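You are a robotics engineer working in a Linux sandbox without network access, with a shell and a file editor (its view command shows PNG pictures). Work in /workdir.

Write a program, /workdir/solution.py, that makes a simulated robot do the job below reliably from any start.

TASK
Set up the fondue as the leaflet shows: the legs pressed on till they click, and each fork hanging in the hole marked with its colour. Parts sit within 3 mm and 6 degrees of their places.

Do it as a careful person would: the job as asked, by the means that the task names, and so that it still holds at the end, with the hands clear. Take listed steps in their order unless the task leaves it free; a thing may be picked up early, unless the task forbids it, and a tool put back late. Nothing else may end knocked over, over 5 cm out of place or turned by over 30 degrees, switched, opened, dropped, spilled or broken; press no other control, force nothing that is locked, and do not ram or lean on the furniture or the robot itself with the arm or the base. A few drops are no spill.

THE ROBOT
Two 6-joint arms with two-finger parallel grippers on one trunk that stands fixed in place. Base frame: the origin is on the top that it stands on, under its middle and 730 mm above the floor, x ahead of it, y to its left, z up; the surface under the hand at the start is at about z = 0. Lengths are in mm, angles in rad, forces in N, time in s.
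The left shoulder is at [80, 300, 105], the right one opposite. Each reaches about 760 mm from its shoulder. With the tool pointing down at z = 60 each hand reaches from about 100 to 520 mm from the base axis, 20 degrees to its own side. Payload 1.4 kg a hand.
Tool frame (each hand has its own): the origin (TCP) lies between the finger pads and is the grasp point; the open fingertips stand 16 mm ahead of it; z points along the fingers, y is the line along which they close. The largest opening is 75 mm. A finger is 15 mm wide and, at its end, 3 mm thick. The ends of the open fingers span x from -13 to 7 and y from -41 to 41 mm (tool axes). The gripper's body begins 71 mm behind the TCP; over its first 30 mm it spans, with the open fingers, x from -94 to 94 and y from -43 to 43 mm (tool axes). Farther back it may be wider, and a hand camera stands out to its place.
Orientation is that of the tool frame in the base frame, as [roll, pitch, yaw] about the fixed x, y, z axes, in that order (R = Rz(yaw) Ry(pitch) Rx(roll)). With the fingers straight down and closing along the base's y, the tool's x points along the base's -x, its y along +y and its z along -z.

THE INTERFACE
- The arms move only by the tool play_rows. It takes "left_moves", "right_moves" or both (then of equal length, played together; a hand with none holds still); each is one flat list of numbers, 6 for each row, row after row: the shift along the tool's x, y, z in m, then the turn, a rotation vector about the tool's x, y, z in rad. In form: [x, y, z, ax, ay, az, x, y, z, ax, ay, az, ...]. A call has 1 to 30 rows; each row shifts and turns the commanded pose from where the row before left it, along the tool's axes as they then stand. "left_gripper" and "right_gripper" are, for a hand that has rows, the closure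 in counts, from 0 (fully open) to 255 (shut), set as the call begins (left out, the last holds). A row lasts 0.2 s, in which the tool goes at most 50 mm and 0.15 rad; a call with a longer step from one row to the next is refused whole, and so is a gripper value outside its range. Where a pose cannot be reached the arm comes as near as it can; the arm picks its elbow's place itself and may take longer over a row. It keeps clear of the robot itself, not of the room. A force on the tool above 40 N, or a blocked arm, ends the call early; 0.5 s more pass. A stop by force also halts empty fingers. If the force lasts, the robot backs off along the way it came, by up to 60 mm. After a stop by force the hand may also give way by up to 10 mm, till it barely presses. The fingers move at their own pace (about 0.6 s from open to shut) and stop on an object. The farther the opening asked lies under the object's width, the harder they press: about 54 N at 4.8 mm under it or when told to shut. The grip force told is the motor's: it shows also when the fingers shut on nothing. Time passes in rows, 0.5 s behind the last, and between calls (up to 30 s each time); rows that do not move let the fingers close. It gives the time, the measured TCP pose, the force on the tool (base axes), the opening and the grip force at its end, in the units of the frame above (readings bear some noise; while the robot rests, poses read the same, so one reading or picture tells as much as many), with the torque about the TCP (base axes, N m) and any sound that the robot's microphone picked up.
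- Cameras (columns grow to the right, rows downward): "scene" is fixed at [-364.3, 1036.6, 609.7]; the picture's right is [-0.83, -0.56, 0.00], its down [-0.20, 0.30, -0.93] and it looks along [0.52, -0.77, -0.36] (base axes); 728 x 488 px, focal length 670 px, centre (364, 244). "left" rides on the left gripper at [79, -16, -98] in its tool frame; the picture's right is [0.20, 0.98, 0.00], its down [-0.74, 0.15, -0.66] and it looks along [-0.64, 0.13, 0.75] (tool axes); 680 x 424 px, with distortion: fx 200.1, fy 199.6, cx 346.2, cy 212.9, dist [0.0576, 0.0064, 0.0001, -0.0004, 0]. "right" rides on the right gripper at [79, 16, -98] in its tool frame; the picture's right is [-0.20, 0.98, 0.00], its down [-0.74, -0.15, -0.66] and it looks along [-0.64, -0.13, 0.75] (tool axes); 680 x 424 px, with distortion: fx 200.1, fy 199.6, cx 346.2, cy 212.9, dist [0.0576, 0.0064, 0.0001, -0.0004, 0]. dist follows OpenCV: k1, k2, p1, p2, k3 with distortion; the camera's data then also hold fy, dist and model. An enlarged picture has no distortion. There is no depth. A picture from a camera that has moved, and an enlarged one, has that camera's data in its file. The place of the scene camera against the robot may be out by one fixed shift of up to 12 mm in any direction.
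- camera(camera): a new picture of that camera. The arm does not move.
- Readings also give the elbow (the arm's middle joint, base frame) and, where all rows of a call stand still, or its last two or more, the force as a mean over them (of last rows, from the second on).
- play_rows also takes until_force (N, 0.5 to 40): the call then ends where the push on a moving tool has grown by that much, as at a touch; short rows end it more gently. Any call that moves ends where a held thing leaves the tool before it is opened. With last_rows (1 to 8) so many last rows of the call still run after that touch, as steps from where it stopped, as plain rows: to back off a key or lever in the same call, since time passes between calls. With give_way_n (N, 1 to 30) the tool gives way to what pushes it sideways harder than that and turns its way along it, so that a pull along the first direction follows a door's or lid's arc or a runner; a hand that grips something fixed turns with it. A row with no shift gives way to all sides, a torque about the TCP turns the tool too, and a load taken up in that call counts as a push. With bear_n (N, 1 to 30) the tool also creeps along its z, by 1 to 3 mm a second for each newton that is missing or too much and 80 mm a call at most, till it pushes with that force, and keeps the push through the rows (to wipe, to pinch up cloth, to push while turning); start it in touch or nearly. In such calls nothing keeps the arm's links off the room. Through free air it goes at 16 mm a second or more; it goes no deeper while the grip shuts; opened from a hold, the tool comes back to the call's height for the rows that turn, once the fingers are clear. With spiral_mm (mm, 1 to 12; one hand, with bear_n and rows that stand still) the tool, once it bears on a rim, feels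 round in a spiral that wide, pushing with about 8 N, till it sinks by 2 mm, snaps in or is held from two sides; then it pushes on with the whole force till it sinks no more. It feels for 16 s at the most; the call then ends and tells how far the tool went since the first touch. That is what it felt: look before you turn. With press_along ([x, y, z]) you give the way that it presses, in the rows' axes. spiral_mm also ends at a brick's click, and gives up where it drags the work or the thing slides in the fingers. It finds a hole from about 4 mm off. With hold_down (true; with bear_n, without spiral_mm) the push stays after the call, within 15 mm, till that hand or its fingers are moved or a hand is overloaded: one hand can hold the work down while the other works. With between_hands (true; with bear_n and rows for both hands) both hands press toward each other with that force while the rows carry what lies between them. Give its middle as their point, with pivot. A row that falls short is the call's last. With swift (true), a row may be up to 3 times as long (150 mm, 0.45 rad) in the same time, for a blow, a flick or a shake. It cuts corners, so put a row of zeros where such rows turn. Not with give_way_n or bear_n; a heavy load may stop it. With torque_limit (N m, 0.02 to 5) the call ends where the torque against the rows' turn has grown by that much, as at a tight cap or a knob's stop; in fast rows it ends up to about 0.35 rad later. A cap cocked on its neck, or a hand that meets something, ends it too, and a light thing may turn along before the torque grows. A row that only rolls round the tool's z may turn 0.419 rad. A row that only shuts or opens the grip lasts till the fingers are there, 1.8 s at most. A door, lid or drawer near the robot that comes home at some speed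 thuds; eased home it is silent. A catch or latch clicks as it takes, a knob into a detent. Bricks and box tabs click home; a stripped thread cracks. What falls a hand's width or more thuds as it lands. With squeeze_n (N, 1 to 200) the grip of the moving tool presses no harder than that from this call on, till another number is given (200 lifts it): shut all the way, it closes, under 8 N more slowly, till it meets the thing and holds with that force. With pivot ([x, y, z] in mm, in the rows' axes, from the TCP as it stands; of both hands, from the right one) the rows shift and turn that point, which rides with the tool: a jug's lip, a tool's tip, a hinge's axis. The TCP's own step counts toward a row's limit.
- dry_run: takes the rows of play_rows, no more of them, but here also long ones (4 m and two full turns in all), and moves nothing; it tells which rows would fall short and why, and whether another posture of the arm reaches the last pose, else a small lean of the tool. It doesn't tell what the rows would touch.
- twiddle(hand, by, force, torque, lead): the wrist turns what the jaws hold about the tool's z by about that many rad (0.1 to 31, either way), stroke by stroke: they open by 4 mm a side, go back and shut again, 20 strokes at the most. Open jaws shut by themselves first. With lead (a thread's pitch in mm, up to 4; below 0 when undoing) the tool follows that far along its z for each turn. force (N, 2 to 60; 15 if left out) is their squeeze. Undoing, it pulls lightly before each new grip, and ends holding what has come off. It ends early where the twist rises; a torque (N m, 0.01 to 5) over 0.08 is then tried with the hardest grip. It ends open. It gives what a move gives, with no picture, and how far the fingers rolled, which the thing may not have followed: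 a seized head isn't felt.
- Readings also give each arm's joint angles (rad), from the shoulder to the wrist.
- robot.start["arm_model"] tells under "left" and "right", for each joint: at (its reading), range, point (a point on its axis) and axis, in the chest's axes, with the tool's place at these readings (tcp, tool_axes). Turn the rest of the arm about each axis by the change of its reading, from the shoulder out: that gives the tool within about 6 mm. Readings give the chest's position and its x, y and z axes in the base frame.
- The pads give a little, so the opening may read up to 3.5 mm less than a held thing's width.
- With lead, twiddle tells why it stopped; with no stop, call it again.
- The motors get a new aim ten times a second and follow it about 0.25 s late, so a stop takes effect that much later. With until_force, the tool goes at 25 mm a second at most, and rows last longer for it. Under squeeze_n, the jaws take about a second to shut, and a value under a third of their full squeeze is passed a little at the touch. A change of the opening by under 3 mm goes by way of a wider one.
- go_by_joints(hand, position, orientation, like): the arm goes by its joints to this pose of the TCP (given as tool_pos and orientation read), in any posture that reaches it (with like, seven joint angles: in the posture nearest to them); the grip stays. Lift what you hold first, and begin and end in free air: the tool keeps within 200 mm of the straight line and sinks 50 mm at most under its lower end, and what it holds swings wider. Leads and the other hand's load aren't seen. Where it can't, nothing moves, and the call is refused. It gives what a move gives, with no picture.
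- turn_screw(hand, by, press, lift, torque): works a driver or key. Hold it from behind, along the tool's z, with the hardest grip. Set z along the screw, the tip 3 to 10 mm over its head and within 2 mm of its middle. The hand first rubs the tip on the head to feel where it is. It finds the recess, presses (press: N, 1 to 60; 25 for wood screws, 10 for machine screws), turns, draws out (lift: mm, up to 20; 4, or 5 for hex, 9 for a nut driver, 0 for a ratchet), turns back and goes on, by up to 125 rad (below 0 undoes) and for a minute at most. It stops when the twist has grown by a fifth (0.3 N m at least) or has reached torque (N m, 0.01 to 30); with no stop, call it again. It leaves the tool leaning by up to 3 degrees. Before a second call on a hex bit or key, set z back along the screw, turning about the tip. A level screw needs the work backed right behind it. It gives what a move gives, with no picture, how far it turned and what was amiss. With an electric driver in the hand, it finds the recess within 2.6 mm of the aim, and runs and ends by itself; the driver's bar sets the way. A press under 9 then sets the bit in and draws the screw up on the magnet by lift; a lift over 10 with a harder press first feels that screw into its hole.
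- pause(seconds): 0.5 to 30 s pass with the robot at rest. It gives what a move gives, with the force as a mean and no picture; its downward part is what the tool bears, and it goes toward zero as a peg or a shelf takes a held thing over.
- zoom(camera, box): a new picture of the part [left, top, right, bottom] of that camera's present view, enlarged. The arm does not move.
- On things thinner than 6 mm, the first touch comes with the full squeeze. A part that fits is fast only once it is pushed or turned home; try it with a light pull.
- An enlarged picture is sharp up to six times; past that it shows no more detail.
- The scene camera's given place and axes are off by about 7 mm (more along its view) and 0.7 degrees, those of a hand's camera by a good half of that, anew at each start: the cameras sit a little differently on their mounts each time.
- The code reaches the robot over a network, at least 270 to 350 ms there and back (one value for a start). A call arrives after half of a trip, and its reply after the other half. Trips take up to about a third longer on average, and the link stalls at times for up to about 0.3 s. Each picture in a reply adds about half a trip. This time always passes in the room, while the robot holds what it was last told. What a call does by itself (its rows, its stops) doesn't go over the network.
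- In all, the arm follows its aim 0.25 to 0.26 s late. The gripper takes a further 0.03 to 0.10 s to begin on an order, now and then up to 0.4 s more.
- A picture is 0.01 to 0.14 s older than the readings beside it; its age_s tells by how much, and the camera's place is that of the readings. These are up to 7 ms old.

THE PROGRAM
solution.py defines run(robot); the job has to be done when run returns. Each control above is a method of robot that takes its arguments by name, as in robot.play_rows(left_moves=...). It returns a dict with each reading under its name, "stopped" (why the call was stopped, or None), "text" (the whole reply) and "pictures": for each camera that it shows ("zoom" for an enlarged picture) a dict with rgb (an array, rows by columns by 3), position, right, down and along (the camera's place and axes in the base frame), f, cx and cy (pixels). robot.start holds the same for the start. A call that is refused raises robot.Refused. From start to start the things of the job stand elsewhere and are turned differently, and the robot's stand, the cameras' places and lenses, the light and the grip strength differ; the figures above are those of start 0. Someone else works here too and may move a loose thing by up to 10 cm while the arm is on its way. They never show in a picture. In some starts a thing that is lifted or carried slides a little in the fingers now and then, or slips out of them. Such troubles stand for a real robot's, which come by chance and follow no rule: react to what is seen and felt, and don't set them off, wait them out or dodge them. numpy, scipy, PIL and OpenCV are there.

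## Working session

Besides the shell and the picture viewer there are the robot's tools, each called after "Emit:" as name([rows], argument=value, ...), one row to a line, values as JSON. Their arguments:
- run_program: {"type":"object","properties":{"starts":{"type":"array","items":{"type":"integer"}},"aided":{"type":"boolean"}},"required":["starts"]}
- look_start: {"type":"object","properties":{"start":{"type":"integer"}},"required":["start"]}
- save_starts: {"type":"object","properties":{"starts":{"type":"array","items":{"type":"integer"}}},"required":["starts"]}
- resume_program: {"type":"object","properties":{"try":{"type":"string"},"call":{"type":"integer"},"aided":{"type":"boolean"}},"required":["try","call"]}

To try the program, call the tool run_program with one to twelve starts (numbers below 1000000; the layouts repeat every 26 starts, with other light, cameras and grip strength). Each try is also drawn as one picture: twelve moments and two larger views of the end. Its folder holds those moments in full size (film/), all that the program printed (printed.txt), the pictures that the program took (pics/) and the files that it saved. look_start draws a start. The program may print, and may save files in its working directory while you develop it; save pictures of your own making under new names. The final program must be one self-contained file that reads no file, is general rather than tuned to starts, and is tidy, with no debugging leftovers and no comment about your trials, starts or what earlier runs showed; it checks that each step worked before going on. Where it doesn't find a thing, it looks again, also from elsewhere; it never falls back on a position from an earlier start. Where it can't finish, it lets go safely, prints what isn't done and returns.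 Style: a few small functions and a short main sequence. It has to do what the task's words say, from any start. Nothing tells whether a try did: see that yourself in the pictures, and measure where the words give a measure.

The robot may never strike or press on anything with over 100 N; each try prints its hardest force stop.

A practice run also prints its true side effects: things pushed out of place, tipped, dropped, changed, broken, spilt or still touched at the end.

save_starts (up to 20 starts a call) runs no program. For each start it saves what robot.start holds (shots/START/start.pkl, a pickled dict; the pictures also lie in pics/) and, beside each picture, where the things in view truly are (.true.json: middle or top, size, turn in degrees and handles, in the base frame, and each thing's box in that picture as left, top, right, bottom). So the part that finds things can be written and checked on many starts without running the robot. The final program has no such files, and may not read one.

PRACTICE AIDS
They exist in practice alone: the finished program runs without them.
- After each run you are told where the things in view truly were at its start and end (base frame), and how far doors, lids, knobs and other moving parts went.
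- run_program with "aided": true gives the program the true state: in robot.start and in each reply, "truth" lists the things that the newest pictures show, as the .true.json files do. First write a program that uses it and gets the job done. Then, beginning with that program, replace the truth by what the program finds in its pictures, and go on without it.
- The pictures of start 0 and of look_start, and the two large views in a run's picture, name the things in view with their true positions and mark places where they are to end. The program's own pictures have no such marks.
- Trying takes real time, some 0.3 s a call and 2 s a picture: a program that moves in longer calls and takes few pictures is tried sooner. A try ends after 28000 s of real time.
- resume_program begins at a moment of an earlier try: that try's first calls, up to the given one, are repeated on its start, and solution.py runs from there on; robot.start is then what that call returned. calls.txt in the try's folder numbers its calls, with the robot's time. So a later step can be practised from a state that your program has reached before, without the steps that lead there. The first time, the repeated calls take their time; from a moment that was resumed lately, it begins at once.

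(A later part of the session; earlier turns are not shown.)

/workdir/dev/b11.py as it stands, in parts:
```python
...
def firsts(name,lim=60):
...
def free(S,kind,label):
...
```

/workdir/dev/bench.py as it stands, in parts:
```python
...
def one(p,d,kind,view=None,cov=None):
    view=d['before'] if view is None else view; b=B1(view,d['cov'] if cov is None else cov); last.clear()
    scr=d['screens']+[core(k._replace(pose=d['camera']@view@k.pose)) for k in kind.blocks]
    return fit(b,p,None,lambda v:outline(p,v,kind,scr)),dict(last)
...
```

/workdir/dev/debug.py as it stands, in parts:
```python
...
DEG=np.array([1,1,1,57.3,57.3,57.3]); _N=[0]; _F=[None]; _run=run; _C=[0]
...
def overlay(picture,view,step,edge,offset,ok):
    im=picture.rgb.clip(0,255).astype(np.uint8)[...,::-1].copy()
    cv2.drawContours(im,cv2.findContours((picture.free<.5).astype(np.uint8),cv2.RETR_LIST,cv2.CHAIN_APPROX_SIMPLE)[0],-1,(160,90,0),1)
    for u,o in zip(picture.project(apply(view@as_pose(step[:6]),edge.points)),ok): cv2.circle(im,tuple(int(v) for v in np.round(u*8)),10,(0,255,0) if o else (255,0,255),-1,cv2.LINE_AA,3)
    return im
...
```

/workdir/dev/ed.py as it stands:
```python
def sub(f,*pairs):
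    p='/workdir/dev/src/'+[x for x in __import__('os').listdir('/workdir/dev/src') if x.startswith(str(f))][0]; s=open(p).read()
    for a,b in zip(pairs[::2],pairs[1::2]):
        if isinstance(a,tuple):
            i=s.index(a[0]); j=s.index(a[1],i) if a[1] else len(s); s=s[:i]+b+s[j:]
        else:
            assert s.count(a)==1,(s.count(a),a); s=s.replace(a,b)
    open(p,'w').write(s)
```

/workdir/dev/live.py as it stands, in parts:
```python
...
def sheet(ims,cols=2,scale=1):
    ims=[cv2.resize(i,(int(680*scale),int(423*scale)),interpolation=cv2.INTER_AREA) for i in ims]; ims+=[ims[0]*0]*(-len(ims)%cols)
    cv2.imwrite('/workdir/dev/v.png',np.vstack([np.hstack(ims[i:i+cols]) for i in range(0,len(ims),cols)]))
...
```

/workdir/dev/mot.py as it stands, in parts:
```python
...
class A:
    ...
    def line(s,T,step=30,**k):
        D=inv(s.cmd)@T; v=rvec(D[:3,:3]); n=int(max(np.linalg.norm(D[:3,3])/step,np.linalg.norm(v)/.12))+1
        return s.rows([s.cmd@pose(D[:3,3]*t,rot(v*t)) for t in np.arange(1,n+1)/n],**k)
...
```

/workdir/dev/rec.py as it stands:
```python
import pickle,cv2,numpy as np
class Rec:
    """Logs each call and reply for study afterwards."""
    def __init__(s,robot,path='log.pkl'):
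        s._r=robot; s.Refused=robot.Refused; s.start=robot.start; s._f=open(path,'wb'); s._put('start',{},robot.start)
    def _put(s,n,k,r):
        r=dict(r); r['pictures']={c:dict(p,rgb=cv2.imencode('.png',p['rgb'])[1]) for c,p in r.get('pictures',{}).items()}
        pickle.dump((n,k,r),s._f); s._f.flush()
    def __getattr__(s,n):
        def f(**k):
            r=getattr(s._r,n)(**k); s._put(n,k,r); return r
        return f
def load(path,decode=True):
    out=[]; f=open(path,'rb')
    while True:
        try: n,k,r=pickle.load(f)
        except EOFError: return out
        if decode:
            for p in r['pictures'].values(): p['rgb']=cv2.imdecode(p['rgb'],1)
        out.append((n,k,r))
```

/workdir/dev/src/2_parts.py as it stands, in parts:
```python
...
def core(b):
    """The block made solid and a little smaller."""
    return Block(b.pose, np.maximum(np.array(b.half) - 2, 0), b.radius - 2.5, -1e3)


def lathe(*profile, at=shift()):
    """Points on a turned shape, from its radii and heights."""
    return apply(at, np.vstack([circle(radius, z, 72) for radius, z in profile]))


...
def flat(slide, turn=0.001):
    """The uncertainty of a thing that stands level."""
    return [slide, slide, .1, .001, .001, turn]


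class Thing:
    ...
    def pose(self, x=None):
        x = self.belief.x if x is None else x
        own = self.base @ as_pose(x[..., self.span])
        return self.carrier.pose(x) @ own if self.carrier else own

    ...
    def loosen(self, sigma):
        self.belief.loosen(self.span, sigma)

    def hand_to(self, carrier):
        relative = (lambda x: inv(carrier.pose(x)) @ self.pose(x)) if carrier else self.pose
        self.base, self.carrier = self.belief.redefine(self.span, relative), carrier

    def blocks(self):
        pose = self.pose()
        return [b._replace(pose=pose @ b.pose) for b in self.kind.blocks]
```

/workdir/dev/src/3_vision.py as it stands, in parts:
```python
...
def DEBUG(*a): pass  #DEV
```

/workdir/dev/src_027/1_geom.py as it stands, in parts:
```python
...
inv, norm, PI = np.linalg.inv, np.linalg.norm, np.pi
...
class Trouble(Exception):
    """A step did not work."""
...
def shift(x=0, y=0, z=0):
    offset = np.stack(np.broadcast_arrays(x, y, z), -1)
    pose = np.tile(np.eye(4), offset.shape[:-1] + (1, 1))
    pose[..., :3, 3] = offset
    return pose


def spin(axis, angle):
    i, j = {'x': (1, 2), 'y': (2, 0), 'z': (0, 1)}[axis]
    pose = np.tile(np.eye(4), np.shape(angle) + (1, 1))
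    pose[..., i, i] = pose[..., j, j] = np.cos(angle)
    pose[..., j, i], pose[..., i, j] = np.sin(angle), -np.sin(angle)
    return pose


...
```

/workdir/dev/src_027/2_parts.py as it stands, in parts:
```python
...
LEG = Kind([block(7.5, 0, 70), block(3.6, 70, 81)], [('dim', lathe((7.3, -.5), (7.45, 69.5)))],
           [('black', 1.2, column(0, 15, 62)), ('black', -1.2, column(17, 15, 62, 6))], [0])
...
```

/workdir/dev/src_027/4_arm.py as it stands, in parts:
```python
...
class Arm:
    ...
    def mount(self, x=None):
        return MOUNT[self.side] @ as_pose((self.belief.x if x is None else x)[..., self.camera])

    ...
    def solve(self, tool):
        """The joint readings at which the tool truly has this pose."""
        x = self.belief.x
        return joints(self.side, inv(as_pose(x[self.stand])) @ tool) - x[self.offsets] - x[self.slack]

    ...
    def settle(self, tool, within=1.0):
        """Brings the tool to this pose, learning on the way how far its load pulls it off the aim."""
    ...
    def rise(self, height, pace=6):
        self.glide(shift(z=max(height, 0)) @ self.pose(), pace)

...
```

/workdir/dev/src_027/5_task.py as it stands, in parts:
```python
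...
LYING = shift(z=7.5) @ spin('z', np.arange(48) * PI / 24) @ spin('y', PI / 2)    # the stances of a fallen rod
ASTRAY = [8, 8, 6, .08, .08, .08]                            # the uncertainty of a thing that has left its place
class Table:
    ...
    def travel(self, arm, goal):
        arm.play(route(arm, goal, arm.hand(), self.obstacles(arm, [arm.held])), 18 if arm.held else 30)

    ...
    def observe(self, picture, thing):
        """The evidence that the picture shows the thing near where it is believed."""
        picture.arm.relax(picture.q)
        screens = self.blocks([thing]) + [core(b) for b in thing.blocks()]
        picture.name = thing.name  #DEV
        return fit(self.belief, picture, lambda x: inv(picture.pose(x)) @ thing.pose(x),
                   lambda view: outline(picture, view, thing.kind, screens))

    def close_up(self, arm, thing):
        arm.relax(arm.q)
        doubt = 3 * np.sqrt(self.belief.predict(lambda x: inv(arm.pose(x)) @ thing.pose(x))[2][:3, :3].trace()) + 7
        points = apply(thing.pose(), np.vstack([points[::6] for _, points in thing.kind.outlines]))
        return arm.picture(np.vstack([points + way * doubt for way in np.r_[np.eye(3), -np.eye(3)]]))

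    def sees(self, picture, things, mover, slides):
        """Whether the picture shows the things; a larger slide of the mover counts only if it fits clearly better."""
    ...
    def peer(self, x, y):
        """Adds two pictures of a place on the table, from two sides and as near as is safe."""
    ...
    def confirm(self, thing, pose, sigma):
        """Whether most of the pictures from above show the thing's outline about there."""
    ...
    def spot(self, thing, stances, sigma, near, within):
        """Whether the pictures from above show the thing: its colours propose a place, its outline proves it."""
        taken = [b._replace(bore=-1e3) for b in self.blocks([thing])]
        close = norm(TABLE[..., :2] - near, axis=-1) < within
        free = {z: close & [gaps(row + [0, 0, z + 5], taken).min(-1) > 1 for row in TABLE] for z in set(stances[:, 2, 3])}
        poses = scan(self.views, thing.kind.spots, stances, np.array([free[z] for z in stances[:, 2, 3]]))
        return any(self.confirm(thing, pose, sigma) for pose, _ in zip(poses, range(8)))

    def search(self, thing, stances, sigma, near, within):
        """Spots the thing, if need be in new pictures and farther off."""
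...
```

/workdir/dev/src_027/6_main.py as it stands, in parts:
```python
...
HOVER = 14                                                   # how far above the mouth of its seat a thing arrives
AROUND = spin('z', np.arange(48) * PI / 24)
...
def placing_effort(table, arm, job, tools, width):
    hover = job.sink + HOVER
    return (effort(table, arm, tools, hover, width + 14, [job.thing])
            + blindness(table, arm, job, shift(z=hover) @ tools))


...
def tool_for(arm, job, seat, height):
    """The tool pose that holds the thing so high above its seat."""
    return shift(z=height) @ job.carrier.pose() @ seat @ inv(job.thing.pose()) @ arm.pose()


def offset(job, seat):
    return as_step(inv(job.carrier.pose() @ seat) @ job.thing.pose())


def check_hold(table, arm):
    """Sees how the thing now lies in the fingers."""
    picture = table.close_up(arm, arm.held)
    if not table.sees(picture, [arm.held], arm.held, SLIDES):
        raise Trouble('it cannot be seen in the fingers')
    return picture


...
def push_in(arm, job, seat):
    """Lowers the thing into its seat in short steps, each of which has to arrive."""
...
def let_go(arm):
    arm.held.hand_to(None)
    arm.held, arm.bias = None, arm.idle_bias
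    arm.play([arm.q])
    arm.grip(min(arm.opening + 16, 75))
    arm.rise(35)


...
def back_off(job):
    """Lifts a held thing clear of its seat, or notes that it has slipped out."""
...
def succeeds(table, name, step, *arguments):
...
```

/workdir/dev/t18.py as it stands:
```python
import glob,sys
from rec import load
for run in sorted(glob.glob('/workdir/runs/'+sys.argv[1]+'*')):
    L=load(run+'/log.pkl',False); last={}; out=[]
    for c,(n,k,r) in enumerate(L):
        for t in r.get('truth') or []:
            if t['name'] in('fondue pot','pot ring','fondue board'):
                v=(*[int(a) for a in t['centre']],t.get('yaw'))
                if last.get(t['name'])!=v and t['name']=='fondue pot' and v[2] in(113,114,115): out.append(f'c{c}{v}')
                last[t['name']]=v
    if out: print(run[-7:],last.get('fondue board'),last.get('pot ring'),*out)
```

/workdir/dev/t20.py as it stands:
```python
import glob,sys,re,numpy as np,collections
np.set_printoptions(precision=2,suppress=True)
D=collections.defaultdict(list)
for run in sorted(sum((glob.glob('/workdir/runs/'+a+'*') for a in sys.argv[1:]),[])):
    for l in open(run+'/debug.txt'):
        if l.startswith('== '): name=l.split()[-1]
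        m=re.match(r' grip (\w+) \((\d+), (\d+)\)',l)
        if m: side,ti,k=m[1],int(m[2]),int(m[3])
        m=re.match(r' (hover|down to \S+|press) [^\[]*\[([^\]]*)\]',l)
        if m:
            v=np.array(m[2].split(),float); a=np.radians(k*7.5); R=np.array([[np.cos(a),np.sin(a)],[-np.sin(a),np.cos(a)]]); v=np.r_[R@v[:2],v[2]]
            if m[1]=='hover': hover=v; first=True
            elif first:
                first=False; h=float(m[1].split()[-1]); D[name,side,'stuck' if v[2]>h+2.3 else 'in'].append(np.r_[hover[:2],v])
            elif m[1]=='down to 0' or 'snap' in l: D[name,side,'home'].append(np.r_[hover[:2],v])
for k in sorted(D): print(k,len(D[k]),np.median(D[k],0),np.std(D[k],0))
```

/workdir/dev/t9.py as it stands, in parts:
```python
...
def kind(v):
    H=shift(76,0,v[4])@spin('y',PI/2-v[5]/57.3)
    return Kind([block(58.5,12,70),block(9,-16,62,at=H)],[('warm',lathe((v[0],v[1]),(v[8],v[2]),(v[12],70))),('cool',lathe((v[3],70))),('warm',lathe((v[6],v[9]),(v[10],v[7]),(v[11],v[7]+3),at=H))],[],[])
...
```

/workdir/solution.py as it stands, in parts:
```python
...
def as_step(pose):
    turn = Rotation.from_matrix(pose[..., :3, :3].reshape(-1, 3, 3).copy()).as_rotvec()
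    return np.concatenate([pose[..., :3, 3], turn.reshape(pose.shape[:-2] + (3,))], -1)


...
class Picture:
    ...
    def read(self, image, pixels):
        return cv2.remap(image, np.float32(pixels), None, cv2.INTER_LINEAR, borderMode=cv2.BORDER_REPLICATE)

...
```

```bash
cd /workdir/dev; cat > b12.py <<'E'
from b11 import *
H,F=firsts('leg',50)
for prof,pin in [(((7.5,0),(7.5,70)),((3.7,70),(3.7,76),(2,80))),(((7.5,0),(7.5,70)),((3.5,70),(3.5,76),(2,79))),(((7.5,0),(7.5,70)),((4,70),(4,76),(2,80))),(((7.5,0),(7.5,70)),((3.7,70),(3.7,77),(2,81))),(((7.3,-.5),(7.45,69.5)),((3.7,70),(3.7,75.5),(2,79.5))),(((7.35,0),(7.5,70)),((3.7,70),(3.7,76),(2,80)))]:
    k=lambda d:LEG._replace(outlines=[('dim',lathe(*prof)),('any',lathe(*pin))]); print(prof,pin); free(H,k,' held'); free(F,k,' free')
ims=[]
for p,d in H[::9]:
    p.rgb,p.free=p.rgb.astype(np.float32),p.free.astype(np.float32); ok,r=one(p,d,k(d)); ims.append(overlay(*r['a']))
sheet(ims[:4])
E
python3 b12.py 2>&1 | grep -v -i warn
```

```text
((7.5, 0), (7.5, 70)) ((3.7, 70), (3.7, 76), (2, 80))
 held 50 med [-2.02, 0.04, -2.44, -0.01, -1.0, -0.01, -0.2, 38.95] sd [1.54, 0.26, 2.19, 0.28, 2.1, 0.1, 0.17, 8.49]
 free 50 med [-0.92, 0.09, -1.26, -0.06, 0.21, -0.02, -0.18, 41.95] sd [1.01, 0.48, 1.17, 0.1, 1.6, 0.05, 0.14, 9.81]
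((7.5, 0), (7.5, 70)) ((3.5, 70), (3.5, 76), (2, 79))
 held 50 med [-2.51, -0.01, -3.1, -0.04, -0.69, -0.02, -0.2, 38.69] sd [1.59, 0.25, 2.41, 0.29, 2.06, 0.1, 0.16, 10.03]
 free 50 med [-1.82, 0.09, -2.06, 0.01, -0.6, -0.01, 0.01, 41.83] sd [1.03, 0.49, 1.31, 0.12, 1.62, 0.05, 0.15, 7.98]
((7.5, 0), (7.5, 70)) ((4, 70), (4, 76), (2, 80))
 held 50 med [-2.95, 0.04, -3.64, 0.1, -2.49, -0.02, -0.16, 32.15] sd [1.56, 0.25, 2.15, 0.28, 2.0, 0.1, 0.17, 7.92]
 free 50 med [-0.57, 0.1, -1.43, 0.01, -0.81, -0.01, -0.31, 42.39] sd [1.07, 0.48, 1.24, 0.09, 1.29, 0.05, 0.18, 6.7]
((7.5, 0), (7.5, 70)) ((3.7, 70), (3.7, 77), (2, 81))
 held 50 med [-2.43, 0.04, -2.44, 0.02, -0.31, -0.01, -0.24, 35.07] sd [1.62, 0.24, 2.13, 0.26, 1.64, 0.1, 0.2, 11.05]
 free 50 med [-1.9, 0.14, -1.46, -0.04, 0.58, -0.01, -0.07, 37.99] sd [1.14, 0.48, 1.24, 0.1, 0.69, 0.05, 0.17, 9.49]
((7.3, -0.5), (7.45, 69.5)) ((3.7, 70), (3.7, 75.5), (2, 79.5))
 held 50 med [-1.32, 0.04, -0.25, 0.02, -0.21, -0.01, 0.02, 42.76] sd [1.5, 0.26, 2.0, 0.26, 2.01, 0.1, 0.2, 9.09]
 free 50 med [-0.13, 0.09, 0.01, -0.06, -0.62, -0.02, 0.06, 42.28] sd [1.27, 0.48, 1.04, 0.08, 1.66, 0.05, 0.17, 7.19]
((7.35, 0), (7.5, 70)) ((3.7, 70), (3.7, 76), (2, 80))
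 held 50 med [-1.5, 0.02, -1.51, 0.01, -0.66, -0.02, -0.03, 37.43] sd [1.59, 0.24, 2.02, 0.28, 2.03, 0.1, 0.2, 9.07]
 free 50 med [0.39, 0.09, -1.05, -0.06, -0.59, -0.02, -0.08, 39.94] sd [1.02, 0.47, 1.09, 0.11, 1.66, 0.05, 0.14, 9.04]
```

View /workdir/dev/v.png

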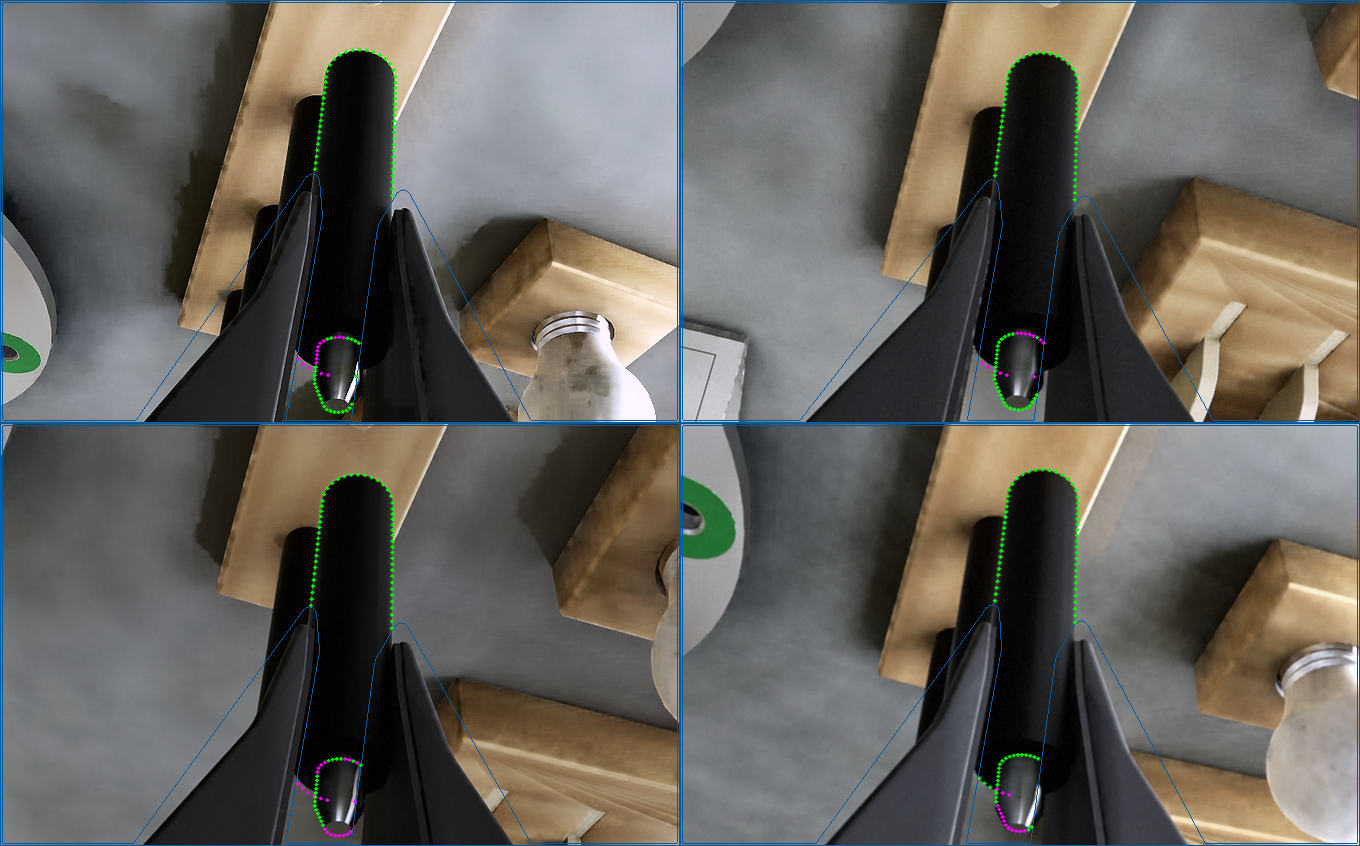

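```bash
cd /workdir/dev; python3 t18.py 027; awk '/#### job 7/,/#### job 8/' ../runs/027_start95/debug.txt | grep -v 'fit.*\(board\|cup\|leg\|light\)' | cut -c1-125 | grep -v route | head -75
```

```text
tart100 (264, 4, 14, -87.0) (264, 5, 90, -87.0) c436(292, -21, 114, -43.0) c470(294, -19, 115, -41.0) c496(294, -23, 114, -42.0)
tart102 (259, 119, 14, -90.0) (260, 119, 90, -90.0) c424(290, 94, 114, -44.0) c550(290, 93, 114, -44.0)
tart103 (270, 10, 14, -90.0) (270, 11, 90, -90.0) c447(298, -15, 114, -44.0) c448(298, -16, 114, -44.0) c449(298, -15, 114, -44.0)
start82 (269, 110, 14, -90.0) (271, 110, 90, -90.0) c453(243, 85, 114, -136.0)
start91 (300, 8, 14, -95.0) (301, 8, 90, -95.0) c476(326, -20, 114, -51.0) c510(324, -22, 114, -53.0) c538(328, -23, 115, -50.0) c539(328, -23, 115, -51.0) c540(327, -23, 114, -51.0) c600(327, -23, 114, -50.0) c601(327, -23, 114, -51.0) c605(327, -23, 114, -50.0) c651(327, -23, 114, -51.0) c698(327, -23, 114, -50.0) c699(327, -23, 114, -51.0) c702(328, -23, 114, -50.0) c711(327, -23, 114, -50.0) c723(328, -23, 114, -50.0)
start93 (253, 44, 14, -88.0) (253, 45, 90, -88.0) c493(282, 20, 114, -42.0) c494(282, 19, 114, -42.0) c528(281, 18, 114, -44.0) c554(282, 17, 114, -43.0) c555(282, 18, 114, -43.0) c982(282, 17, 114, -43.0) c983(282, 18, 114, -43.0)
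start94 (287, 112, 14, -89.0) (288, 112, 90, -89.0) c463(317, 84, 115, -46.0) c465(317, 84, 114, -46.0) c486(314, 82, 115, -49.0) c512(316, 83, 115, -45.0) c513(316, 83, 114, -45.0) c666(316, 82, 114, -45.0)
start95 (270, 110, 14, -90.0) (270, 110, 90, -91.0) c559(299, 85, 114, -44.0) c560(299, 85, 114, -45.0) c619(299, 85, 114, -44.0) c693(299, 85, 114, -45.0) c716(300, 85, 114, -45.0) c770(300, 84, 114, -45.0) c1074(299, 84, 114, -45.0) c1075(300, 84, 114, -45.0) c1094(299, 84, 114, -45.0)
start96 (269, 14, 14, -93.0) (270, 14, 90, -93.0) c455(298, -15, 114, -48.0)
start97 (270, 10, 14, -90.0) (271, 10, 90, -90.0) c538(301, -16, 114, -44.0)
start98 (286, 112, 14, -90.0) (286, 113, 90, -89.0) c430(316, 87, 115, -44.0) c431(316, 87, 114, -44.0) c465(313, 86, 114, -46.0) c495(314, 83, 114, -45.0)
start99 (296, 104, 14, -91.0) (297, 105, 90, -91.0) c453(326, 78, 114, -46.0) c515(324, 74, 114, -46.0) c683(325, 74, 114, -46.0) c684(324, 74, 114, -46.0) c703(325, 74, 114, -46.0)
#### job 7 call 406 t 746.5
== pot
 grip right (8, 15) cost 2.55 h66
   fit 472 c417 pot OK n393 s0.91 u4 [-2.6 -1.7  1.2  0.4  0.1  0.5  0.4] 2.7px/mm
  settle [ 1.2 -0.7 -0.2 -0.  -0.  -0.1] bias [ 0.1  1.8  1.4 -2.   0.6  1. ] F [1.9 1.8 0.1]
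   fit 473 c420 pot OK n372 s0.90 u5 [ 0.9  0.3  0.1  0.   0.1 -0.4  0.1] 3.0px/mm
  settle [ 0.4 -0.1 -1.3 -0.1  0.1 -0.1] bias [ 0.3  0.3  1.1 -1.   0.9  1.9] F [-0.1  0.4 -0.2]
   fit 474 c423 pot OK n349 s0.85 u3 [-0.2 -0.2 -0.4 -0.1  0.2 -0.2 -0. ] 3.1px/mm
 at grasp [ 0.1 -0.5  1.   0.   0.  -0.3]
 opening 5.6
   fit 475 c426 pot OK n308 s0.87 u5 [-0.6 -1.2 -0.6 -0.1  1.1 -2.6  0. ] 3.1px/mm
   fit 476 c426 pot OK n296 s0.86 u3 [-0.5 -1.  -0.8 -0.2  1.1 -2.5  0.2] 3.1px/mm
   fit 477 c426 pot OK n305 s0.86 u0 [-0.5 -1.2 -0.7 -0.1  1.1 -2.7  0. ] 3.1px/mm
  sees pot [160, 132, 118] 
  settle [ -4.5  -3.4 -12.4  -1.    2.3   0.3] bias [ 0.2 -5.7 -9.8 -5.7 12.8  0.4] F [-1.2 -3.5 -5.7]
  settle [-3.3 -2.8 -7.7 -0.6  2.   0.5] bias [ -0.1 -13.   -9.7 -21.1  16.1  -3.7] F [ 1.8  2.9 -1.7]
  settle [-1.7 -0.6 -6.3 -0.4  1.2  0.2] bias [ -0.2 -18.9  -9.6 -25.   18.2  -4.8] F [-1.4 -5.6 -6.1]
  settle [-2.  -0.9 -5.4 -0.3  0.8  0.1] bias [ -0.8 -20.  -13.5 -24.7  19.2  -5.6] F [ 0.6 -0.8 -5.1]
   fit 478 c433 pot BAD n323 s0.18 u1 [ 0.  -0.  -0.1  0.   0.  -1.9 -0.2] 3.2px/mm
   fit 479 c433 pot OK n172 s0.84 u14 [-0.8  1.  -4.2 -0.1 -0.4  2.2 -0.8] 3.2px/mm
   fit 480 c433 pot OK n147 s0.93 u2 [-1.3  1.5 -6.2 -1.5  0.2  4.6 -0.2] 3.2px/mm
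  sees pot [-54, 68, 58] SLID
   fit 481 c434 ring OK n238 s0.91 u5 [ 0.5  1.7  1.   0.7  0.  -0.  -0.3] 2.8px/mm
   fit 483 c434 ring OK n239 s0.91 u5 [ 0.5  1.7  1.   0.7  0.1 -0.  -0.3] 2.8px/mm
  sees board [109, 96] 
   fit 485 c434 ring OK n139 s0.91 u2 [ 0.   0.   0.2  0.2 -0.   0.  -0.4] 2.9px/mm
 hover [-0.5 -3.5 16.9 -1.6 -1.   2.1]
  settle [-1.3 -0.5 -2.7 -0.3  0.3  0. ] bias [ -0.8 -19.9 -16.2 -23.7  20.8  -5.9] F [-1.9 -4.7 -5.9]
  settle [ 0.2  0.1  0.2 -0.1  0.1  0.1] bias [ -0.5 -20.6 -15.  -24.6  21.3  -6.4] F [-0.4 -1.2 -3.5]
   fit 486 c437 pot OK n340 s0.66 u5 [-0.4  0.5 -0.3  0.1  0.2 -0.  -0.4] 3.1px/mm
   fit 487 c437 pot OK n340 s0.66 u4 [-0.5  0.7 -0.4  0.2  0.3  0.2 -0.3] 3.1px/mm
   fit 488 c437 pot OK n340 s0.84 u1 [-1.5  1.5  0.4  1.3  2.   3.2 -0. ] 3.1px/mm
  sees pot [106, 94, 126] SLID
   fit 489 c438 ring OK n227 s0.90 u2 [ 0.6  0.3  0.1  0.1 -0.1 -0.  -0.4] 2.9px/mm
   fit 491 c438 ring OK n227 s0.90 u1 [ 0.6  0.3  0.   0.1 -0.1 -0.  -0.4] 2.9px/mm
  sees board [100, 87] 
   fit 493 c438 ring OK n140 s0.90 u2 [-0.   0.1  0.1  0.1 -0.   0.  -0.4] 3.0px/mm
 hover [-2.   1.2 18.6  1.1  2.1  3.1]
  settle [-0.8 -0.5  4.4 -0.3 -0.3  0.2] bias [ -0.2 -18.8 -12.7 -27.2  22.7  -7.1] F [-2.  -6.5 -7.7]
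  settle [-0.5  1.1  1.7 -0.1 -0.4  0.2] bias [ -0.7 -18.3 -12.  -26.5  22.8  -8.2] F [-1.7 -4.3 -5.6]
  settle [ 0.5  2.   1.1  0.  -0.3  0. ] bias [ -0.9 -19.9  -8.8 -26.6  22.5  -8.4] F [ 0.   0.4 -3.8]
  settle [-0.5  0.7 -3.  -0.1  0.   0. ] bias [ -1.2 -19.8 -13.5 -20.   22.8  -8.7] F [ 0.8  2.4 -2.1]
   fit 494 c443 pot OK n353 s0.84 u1 [-0.1 -0.1 -0.3 -0.   0.1  0.  -0.1] 3.0px/mm
   fit 495 c443 pot OK n353 s0.84 u0 [-0.1  0.  -0.4 -0.1  0.2  0.2 -0. ] 3.0px/mm
   fit 496 c443 pot OK n353 s0.85 u0 [-0.2 -0.  -0.3 -0.1  0.2  0.2 -0. ] 3.0px/mm
  sees pot [176, 154, 136] 
   fit 497 c444 ring OK n239 s0.91 u2 [ 0.4  0.2  0.6  0.2 -0.1 -0.  -0.4] 3.0px/mm
   fit 499 c444 ring OK n239 s0.91 u1 [ 0.4  0.2  0.7  0.2 -0.1 -0.  -0.4] 3.0px/mm
  sees board [110, 95] 
   fit 501 c444 ring OK n138 s0.89 u1 [ 0.  -0.1  0.1  0.  -0.  -0.  -0.4] 3.2px/mm
 hover [-1.4  0.2 14.3 -0.2  0.1  0.1]
  settle [-0.3 -1.5 -2.7 -0.1  0.5 -0.1] bias [ -0.9 -19.9 -15.8 -20.1  23.6  -8.2] F [-2.8 -5.  -7. ]
  settle [-0.6  1.1  0.  -0.3 -0.2  0. ] bias [ -1.  -19.8 -16.1 -18.8  25.1  -8.3] F [ 0.2  0.7 -3.1]
  settle [-0.1 -0.1  0.3  0.1  0.1  0. ] bias [ -1.2 -20.2 -15.1 -19.8  24.5  -8.7] F [-0.4 -0.5 -4.3]
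   fit 502 c448 pot OK n353 s0.84 u1 [-0.1 -0.  -0.2 -0.   0.   0.  -0.1] 3.1px/mm
   fit 503 c448 pot OK n353 s0.85 u0 [-0.1  0.  -0.3 -0.1  0.1  0.2 -0. ] 3.1px/mm
   fit 504 c448 pot OK n350 s0.85 u0 [ 0.1 -0.  -0.2 -0.1 -0.1 -0.3 -0. ] 3.1px/mm
  sees pot [177, 155, 134] 
   fit 505 c449 ring OK n237 s0.90 u2 [-0.   0.4 -0.   0.  -0.  -0.  -0.4] 3.2px/mm
   fit 508 c449 ring OK n237 s0.90 u1 [-0.   0.4 -0.1  0.  -0.  -0.  -0.4] 3.2px/mm
  sees board [110, 95] 
   fit 511 c449 ring OK n121 s0.87 u1 [ 0.  -0.   0.  -0.  -0.  -0.  -0.4] 3.0px/mm
 hover [ 0.3 -0.3 18.3 -0.1 -0.1 -0. ]
  settle [-0.4 -0.8 -1.4  0.1  0.3  0.1] bias [ -1.3 -20.1 -16.5 -19.8  24.2  -9.2] F [-2.2 -4.4 -7.1]
  settle [-0.3 -0.9  0.5  0.   0.  -0.1] bias [ -1.3 -19.1 -17.4 -20.   24.2  -8.7] F [-1.7 -4.2 -6.7]
   fit 512 c452 pot OK n354 s0.85 u0 [-0.1  0.  -0.1 -0.   0.1  0.2 -0.1] 3.0px/mm
   fit 513 c452 pot OK n354 s0.84 u0 [-0.1  0.1 -0.2 -0.   0.1  0.2 -0. ] 3.0px/mm
   fit 514 c452 pot OK n353 s0.84 u0 [-0.1  0.1 -0.2 -0.   0.1  0.2  0. ] 3.0px/mm
  sees pot [179, 154, 134] 
   fit 515 c453 ring OK n238 s0.91 u2 [-0.2 -0.  -0.2  0.  -0.   0.  -0.4] 3.3px/mm
   fit 518 c453 ring OK n238 s0.91 u2 [-0.2 -0.  -0.2  0.  -0.   0.  -0.4] 3.3px/mm
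  sees board [113, 98] 
   fit 521 c453 ring OK n123 s0.86 u1 [ 0.   0.   0.1  0.  -0.   0.  -0.4] 3.0px/mm
 hover [ 0.5 -0.4 18.6 -0.   0.   0.2]
 down to 9 [ 0.4  0.  11.   0.4  0.2 -0.1] F [-3.2 -6.7 -6.4]
```

```bash
cd /workdir/dev; awk '/#### job 8/,0' ../runs/027_start93/debug.txt | grep -v 'fit\|sees board\|route' | cut -c1-125 | head -60
```

```text
#### job 8 call 571 t 1046.6
== blue fork
 grip right (8, 4) cost 3.90 h138
  settle [-0.2  0.  -1.2 -0.   0.2  0. ] bias [ 1.6 -2.7 -1.5  1.6  1.2  0.9] F [-0.1 -0.8 -0.1]
  settle [-0.3  0.9 -0.   0.1  0.1 -0.1] bias [-0.2 -3.7 -0.6  1.  -0.2 -0.1] F [-0.7 -0.6 -0.8]
 at grasp [-0.2  1.   0.2  0.1  0.1 -0.1]
 opening 13.2
  sees blue fork [39, 34, 27] 
  settle [ 0.8 -1.1 -0.8  0.2  0.1  0.1] bias [ 0.7 -3.1 -2.4  1.2 -0.  -0. ] F [-0.1 -1.  -0.9]
  sees blue fork [40, 34, 31] 
 hover [-0.8 -0.1 85.2 -1.3  0.   0.2]
  settle [-1.  -1.1 -2.6  0.2  0.3 -0.1] bias [ 0.1 -2.1 -7.7  2.   0.  -0.5] F [ 1.5  0.2 -0.3]
  settle [-1.  -0.4  0.4 -0.   0.  -0.1] bias [-0.6 -1.9 -7.3  1.1 -0.  -1. ] F [0.  1.2 1.7]
  settle [-0.5 -1.2  0.5  0.   0.1 -0.2] bias [-0.9 -1.  -7.6  0.  -0.1 -0.5] F [ 0.1 -1.7  0. ]
  settle [ 0.5  0.9  1.2 -0.1 -0.   0.2] bias [-0.3 -2.2 -4.7 -0.9  0.4 -0.7] F [-0.3 -1.9 -2.9]
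  sees blue fork [39, 34, 30] 
 hover [ 0.6  1.4 76.2  0.1  0.2  0.1]
  settle [ 0.6 -0.9 -0.2  0.1  0.1 -0. ] bias [ 0.2 -1.9 -5.3 -1.3  0.3 -0.5] F [ 0.9  0.  -1.6]
  settle [-0.1  0.9  0.4 -0.1 -0.2  0.1] bias [-0.3 -2.  -4.9 -0.6 -0.4 -0.9] F [-0.3 -0.2 -1.7]
  sees blue fork [39, 34, 30] 
 hover [-0.2  1.7 75.3  0.1  0.2  0. ]
  settle [-0.2  0.1  0.7  0.2  0.1 -0. ] bias [-0.8 -3.7 -1.7 -4.5 -1.1 -1.4] F [-0.4 -1.7 -1.8]
  sees blue fork [40, 34, 29] 
 hover [-0.1 -0.  75.5 -0.2  0.2 -0. ]
  settle [ 0.5 -0.2  0.7 -0.2 -0.1  0.1] bias [-0.1 -2.9 -2.  -3.9 -0.4 -0.7] F [-0.3 -4.2 -4.8]
  sees blue fork [40, 34, 31] 
 hover [ 0.2  0.4 75.7  0.1  0.3 -0.8]
 down to 66 [-0.3  5.  70.8  1.5 -0.3 -0.1] F [-0.1  1.4  4.8]
TROUBLE it does not go into its seat
== blue fork
  sees blue fork [40, 34, 30] 
  settle [-0.5  0.2  0.3 -0.1 -0.1 -0.1] bias [-0.5 -2.5 -2.1 -3.4 -0.4 -0.4] F [0.3 3.3 3.5]
  sees blue fork [39, 34, 30] 
 hover [-0.2  0.6 85.4 -0.1  0.2 -0.4]
  settle [ 1.4 -1.3 -1.6  0.3  0.   0.2] bias [ 0.5 -1.4 -5.4 -2.2 -1.1 -0.8] F [-0.6  0.1  0.2]
  settle [ 0.4  0.1 -0.7 -0.1 -0.  -0.1] bias [ 0.9 -0.8 -7.2 -0.4 -0.6  0.5] F [ 0.2 -0.4 -1.3]
  sees blue fork [40, 34, 28] 
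 hover [-0.3  0.7 74.1 -0.   0.3 -0.3]
  settle [ 0.3  0.9  0.1 -0.1  0.  -0.1] bias [ 1.2 -1.9 -5.8 -0.5 -0.1  1.2] F [ 0.6 -0.8 -1.2]
  sees blue fork [39, 34, 31] 
 hover [ 1.   1.3 75.1 -0.1  0.2 -0.3]
  settle [-0.4  0.  -1.8  0.1  0.1 -0.1] bias [ 0.8 -1.4 -8.6  1.2 -0.2  1.1] F [ 0.1 -4.5 -5.1]
  sees blue fork [39, 34, 30] 
 hover [-0.6  0.4 73.3 -0.1  0.2  0.2]
  settle [ 0.6  0.8  0.1 -0.   0.   0. ] bias [ 1.3 -2.6 -7.2  1.1  0.1  1.3] F [ 0.1 -0.3  0.1]
  settle [-0.8  1.2  0.1 -0.2 -0.1  0.1] bias [ 0.6 -2.9 -6.9  1.9  0.4  0.5] F [-0.1  0.5  0.1]
  settle [ 0.5 -0.8 -1.   0.1  0.2 -0. ] bias [ 1.4 -2.7 -8.1  1.9  1.1  1. ] F [0.5 0.6 0.2]
  settle [-0.  -0.5  0.4  0.  -0.1  0. ] bias [ 1.3 -1.9 -8.7  2.1  0.7  0.9] F [-0.2 -0.3  0. ]
  sees blue fork [40, 35, 30] 
 hover [-0.3  0.2 74.9 -0.   0.1  0.2]
 down to 66 [-1.5 -0.8 64.8 -0.1  0.2 -0.1] F [-0.5  0.7  0.8]
 down to 54 [-1.6 -0.2 52.9 -0.   0.1  0. ] F [ 0.3 -0.9 -0.4]
 down to 42 [-0.8  1.5 40.4  0.3  0.   0.1] F [-0.6 -3.8 -2.9]
 down to 30 [-0.5  1.4 29.4  0.4  0.   0. ] F [-0.8  0.6  0.7]
 down to 18 [ 0.   1.9 17.9  0.4  0.   0. ] F [-0.2  0.3  0. ]
 down to 6 [ 0.7  0.4  6.4  0.3 -0.1 -0.2] F [-1.  -1.5  0.1]
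 down to 0 [-0.7  0.7  0.5  0.  -0.   0.1] F [0.1 2.8 2. ]
 check True [ 0.6 -0.5  1.8  0.1 -1.3 -0. ]
#### job 9 call 652 t 1223.8
== green fork
```

```bash
cd /workdir/dev; cat > e.py <<'E'
from ed import sub
sub(1,"""    def loosen(self, span, sigma, keep=1.0):
""","""    def loosen(self, span, sigma, keep=1.0, pivot=0):
        \"\"\"Grows less sure of a pose, as if it had shifted and turned about a point so high on its axis.\"\"\"
""","""        scale = np.ones(len(self.x))
        scale[span] = keep
""","""        scale, lever = np.ones(len(self.x)), np.eye(6)
        scale[span], lever[0, 4], lever[1, 3] = keep, -pivot, pivot
""","self.cov[span, span] += np.square(sigma)","self.cov[np.ix_(span, span)] += lever * np.square(sigma) @ lever.T")
sub(2,"    lost = clicked = installed = False\n","    lost = clicked = installed = False\n    grip_height = 0\n",
"self.belief.loosen(self.span, sigma)\n","self.belief.loosen(self.span, sigma, pivot=self.grip_height)\n")
sub(3,"that neither the hand nor one of the blocks hides","that neither the hand, nor one of the blocks, nor the thing itself hides",
"""    if screens and keep.any():
""","""    if keep.any():
        screens = screens + [core(b._replace(pose=picture.pose() @ view @ b.pose)) for b in kind.blocks]
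""")
sub(5,"self.blocks([thing]) + [core(b) for b in thing.blocks()]","self.blocks([thing])",
("    def find_again","def parked"),'''    def is_at(self, thing, pose):
        """Whether the pictures from above show the thing about there; one that has a front may face any way."""
        sigma, turns = np.multiply(ASTRAY, .4), thing.kind.turns
        if np.ptp(turns) > PI:
            return self.spot(thing, shift(z=pose[2, 3]) @ spin('z', turns), sigma, pose[:2, 3], 12)
        return self.confirm(thing, pose, sigma)

    def find_again(self, thing, *guesses):
        """Looks for a thing that has left its place, first at the poses guessed."""
        near, self.views = thing.pose()[:2, 3], []
        self.peer(*near)
        if not any(self.is_at(thing, pose) for pose in guesses):
            stances = spin('z', thing.kind.turns)
            stances = np.r_[stances, LYING] if thing.kind.blocks[0].radius < 10 else stances
            self.search(thing, np.r_[stances, shift(z=15) @ stances], ASTRAY, near, 200)
        thing.lost = False


''',"row + [0, 0, z + 5], taken).min(-1) > 1","row + [0, 0, z + 3], taken).min(-1) > 1")
sub(6,"SLIDES = [[.2, .2, .2, .003, .003, .04], [.4, .4, 6, .006, .006, .04], [6, 6, 6, .1, .1, .1]]    # of a thing in the fingers\n",
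"SLIDES = [[.1, .1, .15, .003, .003, .04], [.4, .4, 6, .006, .006, .04], [4, 4, 6, .1, .1, .1]]    # in the fingers\nNUDGES = (0, 0, 1.3, -1.3)                                   # of the aim along the line of sight, attempt by attempt\n",
"""    arm.held, thing.origin = thing, thing.pose()
    thing.hand_to(arm)
    thing.loosen([1, 1, .5, .02, .02, .02])""","""    arm.held, thing.origin, thing.grip_height = thing, thing.pose(), hold[2, 3]
    thing.hand_to(arm)
    thing.loosen([.8, .8, .5, .02, .02, .02])""",
("def check_board","def push_in"),'''def sees_board(table, arm, job):
    """Sees just where the board stands, by its own outline and by those of the parts on it."""
    parts = [thing for thing in table.things if thing.installed and thing is not job.carrier]
    parts.sort(key=lambda thing: -thing.kind.blocks[0].radius)
    picture = table.close_up(arm, job.carrier)
    table.board.lost = not table.sees(picture, [job.carrier, *parts], table.board, [flat(.3, .003), flat(6, .06)])
    return not table.board.lost


def line_up(table, arm, job, nudge):
    """Carries the thing to just above its seat, till the camera shows it in line."""
    check_hold(table, arm)
    sight = (inv(job.thing.pose()) @ arm.pose() @ arm.mount())[:2, 2]
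    seats = job.seat @ AROUND @ shift(*sight * nudge / norm(sight))
    cost = placing_effort(table, arm, job, tool_for(arm, job, seats, 0), arm.opening)
    seat = seats[np.argmin(np.minimum(cost, 50) + job.turning)]
    table.travel(arm, arm.solve(tool_for(arm, job, seat, job.sink + HOVER)))
    for gap in (HOVER, 4, 4, 4, 4):
        arm.settle(tool_for(arm, job, seat, job.sink + gap), 1 if gap < HOVER else 2.5)
        picture = check_hold(table, arm)
        if not sees_board(table, arm, job):
            raise Trouble('the board is not where it was')
        table.observe(picture, job.carrier)
        miss = offset(job, seat)
        DEBUG(' hover', miss * DEG)  #DEV
        if gap < HOVER and norm(miss * [1, 1, .2, 30, 30, 10]) < 1:
            break
    if norm(miss[:2]) > 2.5:
        raise Trouble('it does not come in line')
    return seat


''',
("    job.thing.lost = not job.thing.clicked","    DEBUG(' check'"),"""    seen = sees_board(table, arm, job) and table.observe(table.close_up(arm, job.thing), job.thing) > 0
    job.thing.lost = not (seen or job.thing.clicked)
""",
"        arm.rise(floor - job.thing.pose()[2, 3])\n","        arm.rise(floor - job.thing.pose()[2, 3])\n        job.thing.loosen([.2, .2, .5, .015, .015, .02])\n",
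("def put_back","def attempt_job"),'''def put_back(table, job):
    """Lowers a held thing into the place that it was taken from."""
    arm, seat = job.thing.carrier, inv(job.carrier.pose()) @ job.thing.origin
    table.travel(arm, arm.solve(tool_for(arm, job, seat, job.lift)))
    arm.settle(tool_for(arm, job, seat, job.lift - 5))
    push_in(arm, job._replace(sink=job.lift - 15, drop=0, press=0), seat)
    let_go(arm)


''',"attempt % 3 == 0","attempt % len(NUDGES) == 0","seat = line_up(table, arm, job)","seat = line_up(table, arm, job, NUDGES[attempt % len(NUDGES)])",
"for attempt in range(9):","for attempt in range(12):",
"""    if job.thing.carrier in table.arms:
        succeeds(table, job.thing.name, put_back, job)
""","""    for step in (back_off, put_back) * 3:
        if job.thing.carrier in table.arms:
            succeeds(table, job.thing.name, step, job)
""","def back_off(job):","def back_off(table, job):","        back_off(job)\n","        back_off(table, job)\n")
E
python3 e.py; python3 build.py; cat build.py; cat layouts.txt | head -30
```

```text
import glob,sys,re
src=''.join(open(f).read() for f in sorted(glob.glob('/workdir/dev/src/[1-6]_*.py')))
if 'final' in sys.argv:
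    out=''.join(l for l in src.splitlines(True) if not l.rstrip().endswith('#DEV'))
    open('/workdir/solution.py','w').write(re.sub(r'\n+(# -----)',r'\n\n\n\1',re.sub(r'\n{4,}','\n\n\n',out)))
else:
    n=[a for a in sys.argv[1:] if a.isdigit()]
    open('/workdir/solution.py','w').write(src+open('/workdir/dev/debug.py').read()+''.join(f'\n_FROM={a!r}\n' for a in sys.argv if ':' in a)+(f'\ndef plan(*kit): return _plan(*kit)[_T[0].done:{n[0]}]\n' if n else ''))
== 0 cam [-364.3 1036.6  609.7] [ 0.5228 -0.7726 -0.3603] 670.4 (488, 728, 3) 200.1 (424, 680, 3) [ 0.0576  0.0064  0.0001 -0.0004  0.    ] [396.7, 295.8, 121.9] [0.1, -0.0, 105.0]
    burner cup [([432.0, -7.0, 10.0], 132.0)] {(48.0, 48.0, 19.0)}
    fondue board [([270.0, 10.0, 14.0], -90.0)] {(200.0, 200.0, 28.0)}
    fondue fork [([282.0, -143.0, 89.0], -92.0), ([194.0, -140.0, 89.0], -92.0), ([326.0, -145.0, 89.0], -92.0), ([238.0, -142.0, 89.0], -92.0)] {(14.0, 14.0, 147.0)}
    fondue leg [([216.0, 383.0, 53.0], -87.0), ([262.0, 385.0, 53.0], -87.0), ([308.0, 387.0, 53.0], -87.0), ([354.0, 389.0, 53.0], -87.0)] {(15.0, 15.0, 81.0)}
    fondue pot [([381.0, -398.0, 35.0], -82.0)] {(199.0, 117.0, 70.0)}
    lamp slat [([404.0, 490.0, 71.0], 0.0)] {(112.0, 6.0, 127.0)}
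    peg board [([285.0, 386.0, 10.0], 3.0)] {(190.0, 44.0, 20.0)}
    pot ring [([227.0, 241.0, 18.0], -93.0)] {(192.0, 192.0, 7.0)}
    ring rest [([227.0, 241.0, 7.0], -93.0)] {(102.0, 180.0, 14.0)}
    tea light [([227.0, -338.0, 8.0], 9.0)] {(38.0, 38.0, 16.0)}
== 1 cam [-931.1 -887.5 1043.4] [ 0.64   0.561 -0.525] 670.4 (488, 728, 3) 200.1 (424, 680, 3) [ 0.0576  0.0064  0.0001 -0.0004  0.    ] [396.8, 295.6, 122.4] [0.1, -0.1, 105.0]
    burner cup [([26.0, -124.0, 10.0], -97.0)] {(48.0, 48.0, 19.0)}
    fondue board [([295.0, 105.0, 14.0], -91.0)] {(200.0, 200.0, 28.0)}
    fondue fork [([206.0, -67.0, 89.0], -98.0), ([119.0, -55.0, 89.0], -98.0), ([250.0, -72.0, 89.0], -98.0), ([163.0, -61.0, 89.0], -98.0)] {(14.0, 14.0, 147.0)}
    fondue leg [([155.0, 484.0, 53.0], -85.0), ([201.0, 487.0, 53.0], -85.0), ([293.0, 495.0, 53.0], -85.0)] {(15.0, 15.0, 81.0)}
    fondue pot [([509.0, -251.0, 35.0], -40.0)] {(199.0, 117.0, 70.0)}
    leaflet [([607.0, 133.0, 133.0], -95.0)] {(420.0, 193.0, 265.0)}
    peg board [([224.0, 489.0, 10.0], 5.0)] {(190.0, 44.0, 20.0)}
    pot ring [([348.0, 336.0, 18.0], -95.0)] {(192.0, 192.0, 7.0)}
    ring rest [([348.0, 336.0, 7.0], -95.0)] {(102.0, 180.0, 14.0)}
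    sample sign [([390.0, -495.0, 20.0], -90.0)] {(120.0, 40.0, 40.0)}
    tea light [([348.0, -249.0, 8.0], 155.0)] {(38.0, 38.0, 16.0)}
== 2 cam [  57.5   10.7 1145.9] [ 0.102   0.1142 -0.9882] 609.1 (488, 728, 3) 200.1 (424, 680, 3) [ 0.0576  0.0064  0.0001 -0.0004  0.    ] [397.2, 295.8, 121.8] [0.0, 0.2, 105.1]
    burner cup [([414.0, -1.0, 10.0], 27.0)] {(48.0, 48.0, 19.0)}
    fondue board [([263.0, 61.0, 14.0], -89.0)] {(200.0, 200.0, 28.0)}
    fondue fork [([329.0, -111.0, 89.0], -88.0), ([241.0, -115.0, 89.0], -88.0), ([373.0, -110.0, 89.0], -88.0), ([285.0, -113.0, 89.0], -88.0)] {(14.0, 14.0, 147.0)}
    fondue leg [([145.0, 429.0, 53.0], -85.0), ([282.0, 441.0, 53.0], -85.0)] {(15.0, 15.0, 81.0)}
    fondue pot [([362.0, -289.0, 35.0], 130.0)] {(199.0, 117.0, 70.0)}
    fork holder [([307.0, -112.0, 43.0], 2.0)] {(196.0, 60.0, 86.0)}
```

```bash
cd /workdir/dev; cat > e.py <<'E'
from ed import sub
sub(1,"def heading(pose):",'''def difference(pose, wanted):
    """How far a pose is off a wanted one: the shift along the base's axes, and the turn."""
    return np.r_[(pose - wanted)[:3, 3], as_step(inv(wanted) @ pose)[3:]]


def heading(pose):''')
sub(4,"np.r_[(self.pose() - tool)[:3, 3], as_step(inv(tool) @ self.pose())[3:]]","difference(self.pose(), tool)")
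sub(6,"    return as_step(inv(job.carrier.pose() @ seat) @ job.thing.pose())","    return difference(job.thing.pose(), job.carrier.pose() @ seat)",
"sight = (inv(job.thing.pose()) @ arm.pose() @ arm.mount())[:2, 2]","sight = -(inv(job.thing.pose()) @ arm.pose() @ arm.mount())[:2, 3]")
E
python3 e.py; cat >> debug.py <<'E'
_offset=offset
def offset(job,seat):
    m=_offset(job,seat); a=job.thing.carrier
    if isinstance(a,Arm):
        s=(job.thing.pose()-a.pose()@a.mount())[:2,3]; s/=norm(s); m[:2]=m[:2]@s,m[1]*s[0]-m[0]*s[1]
    return m
E
sed -i 's/a=np.radians(k\*7.5)/a=0/' t20.py; sed -i "s/scr=d\['screens'\]+.*/scr=d['screens']/" bench.py; python3 build.py; python3 -c "exec(open('/workdir/solution.py').read())"
```

```text
(no output)
```

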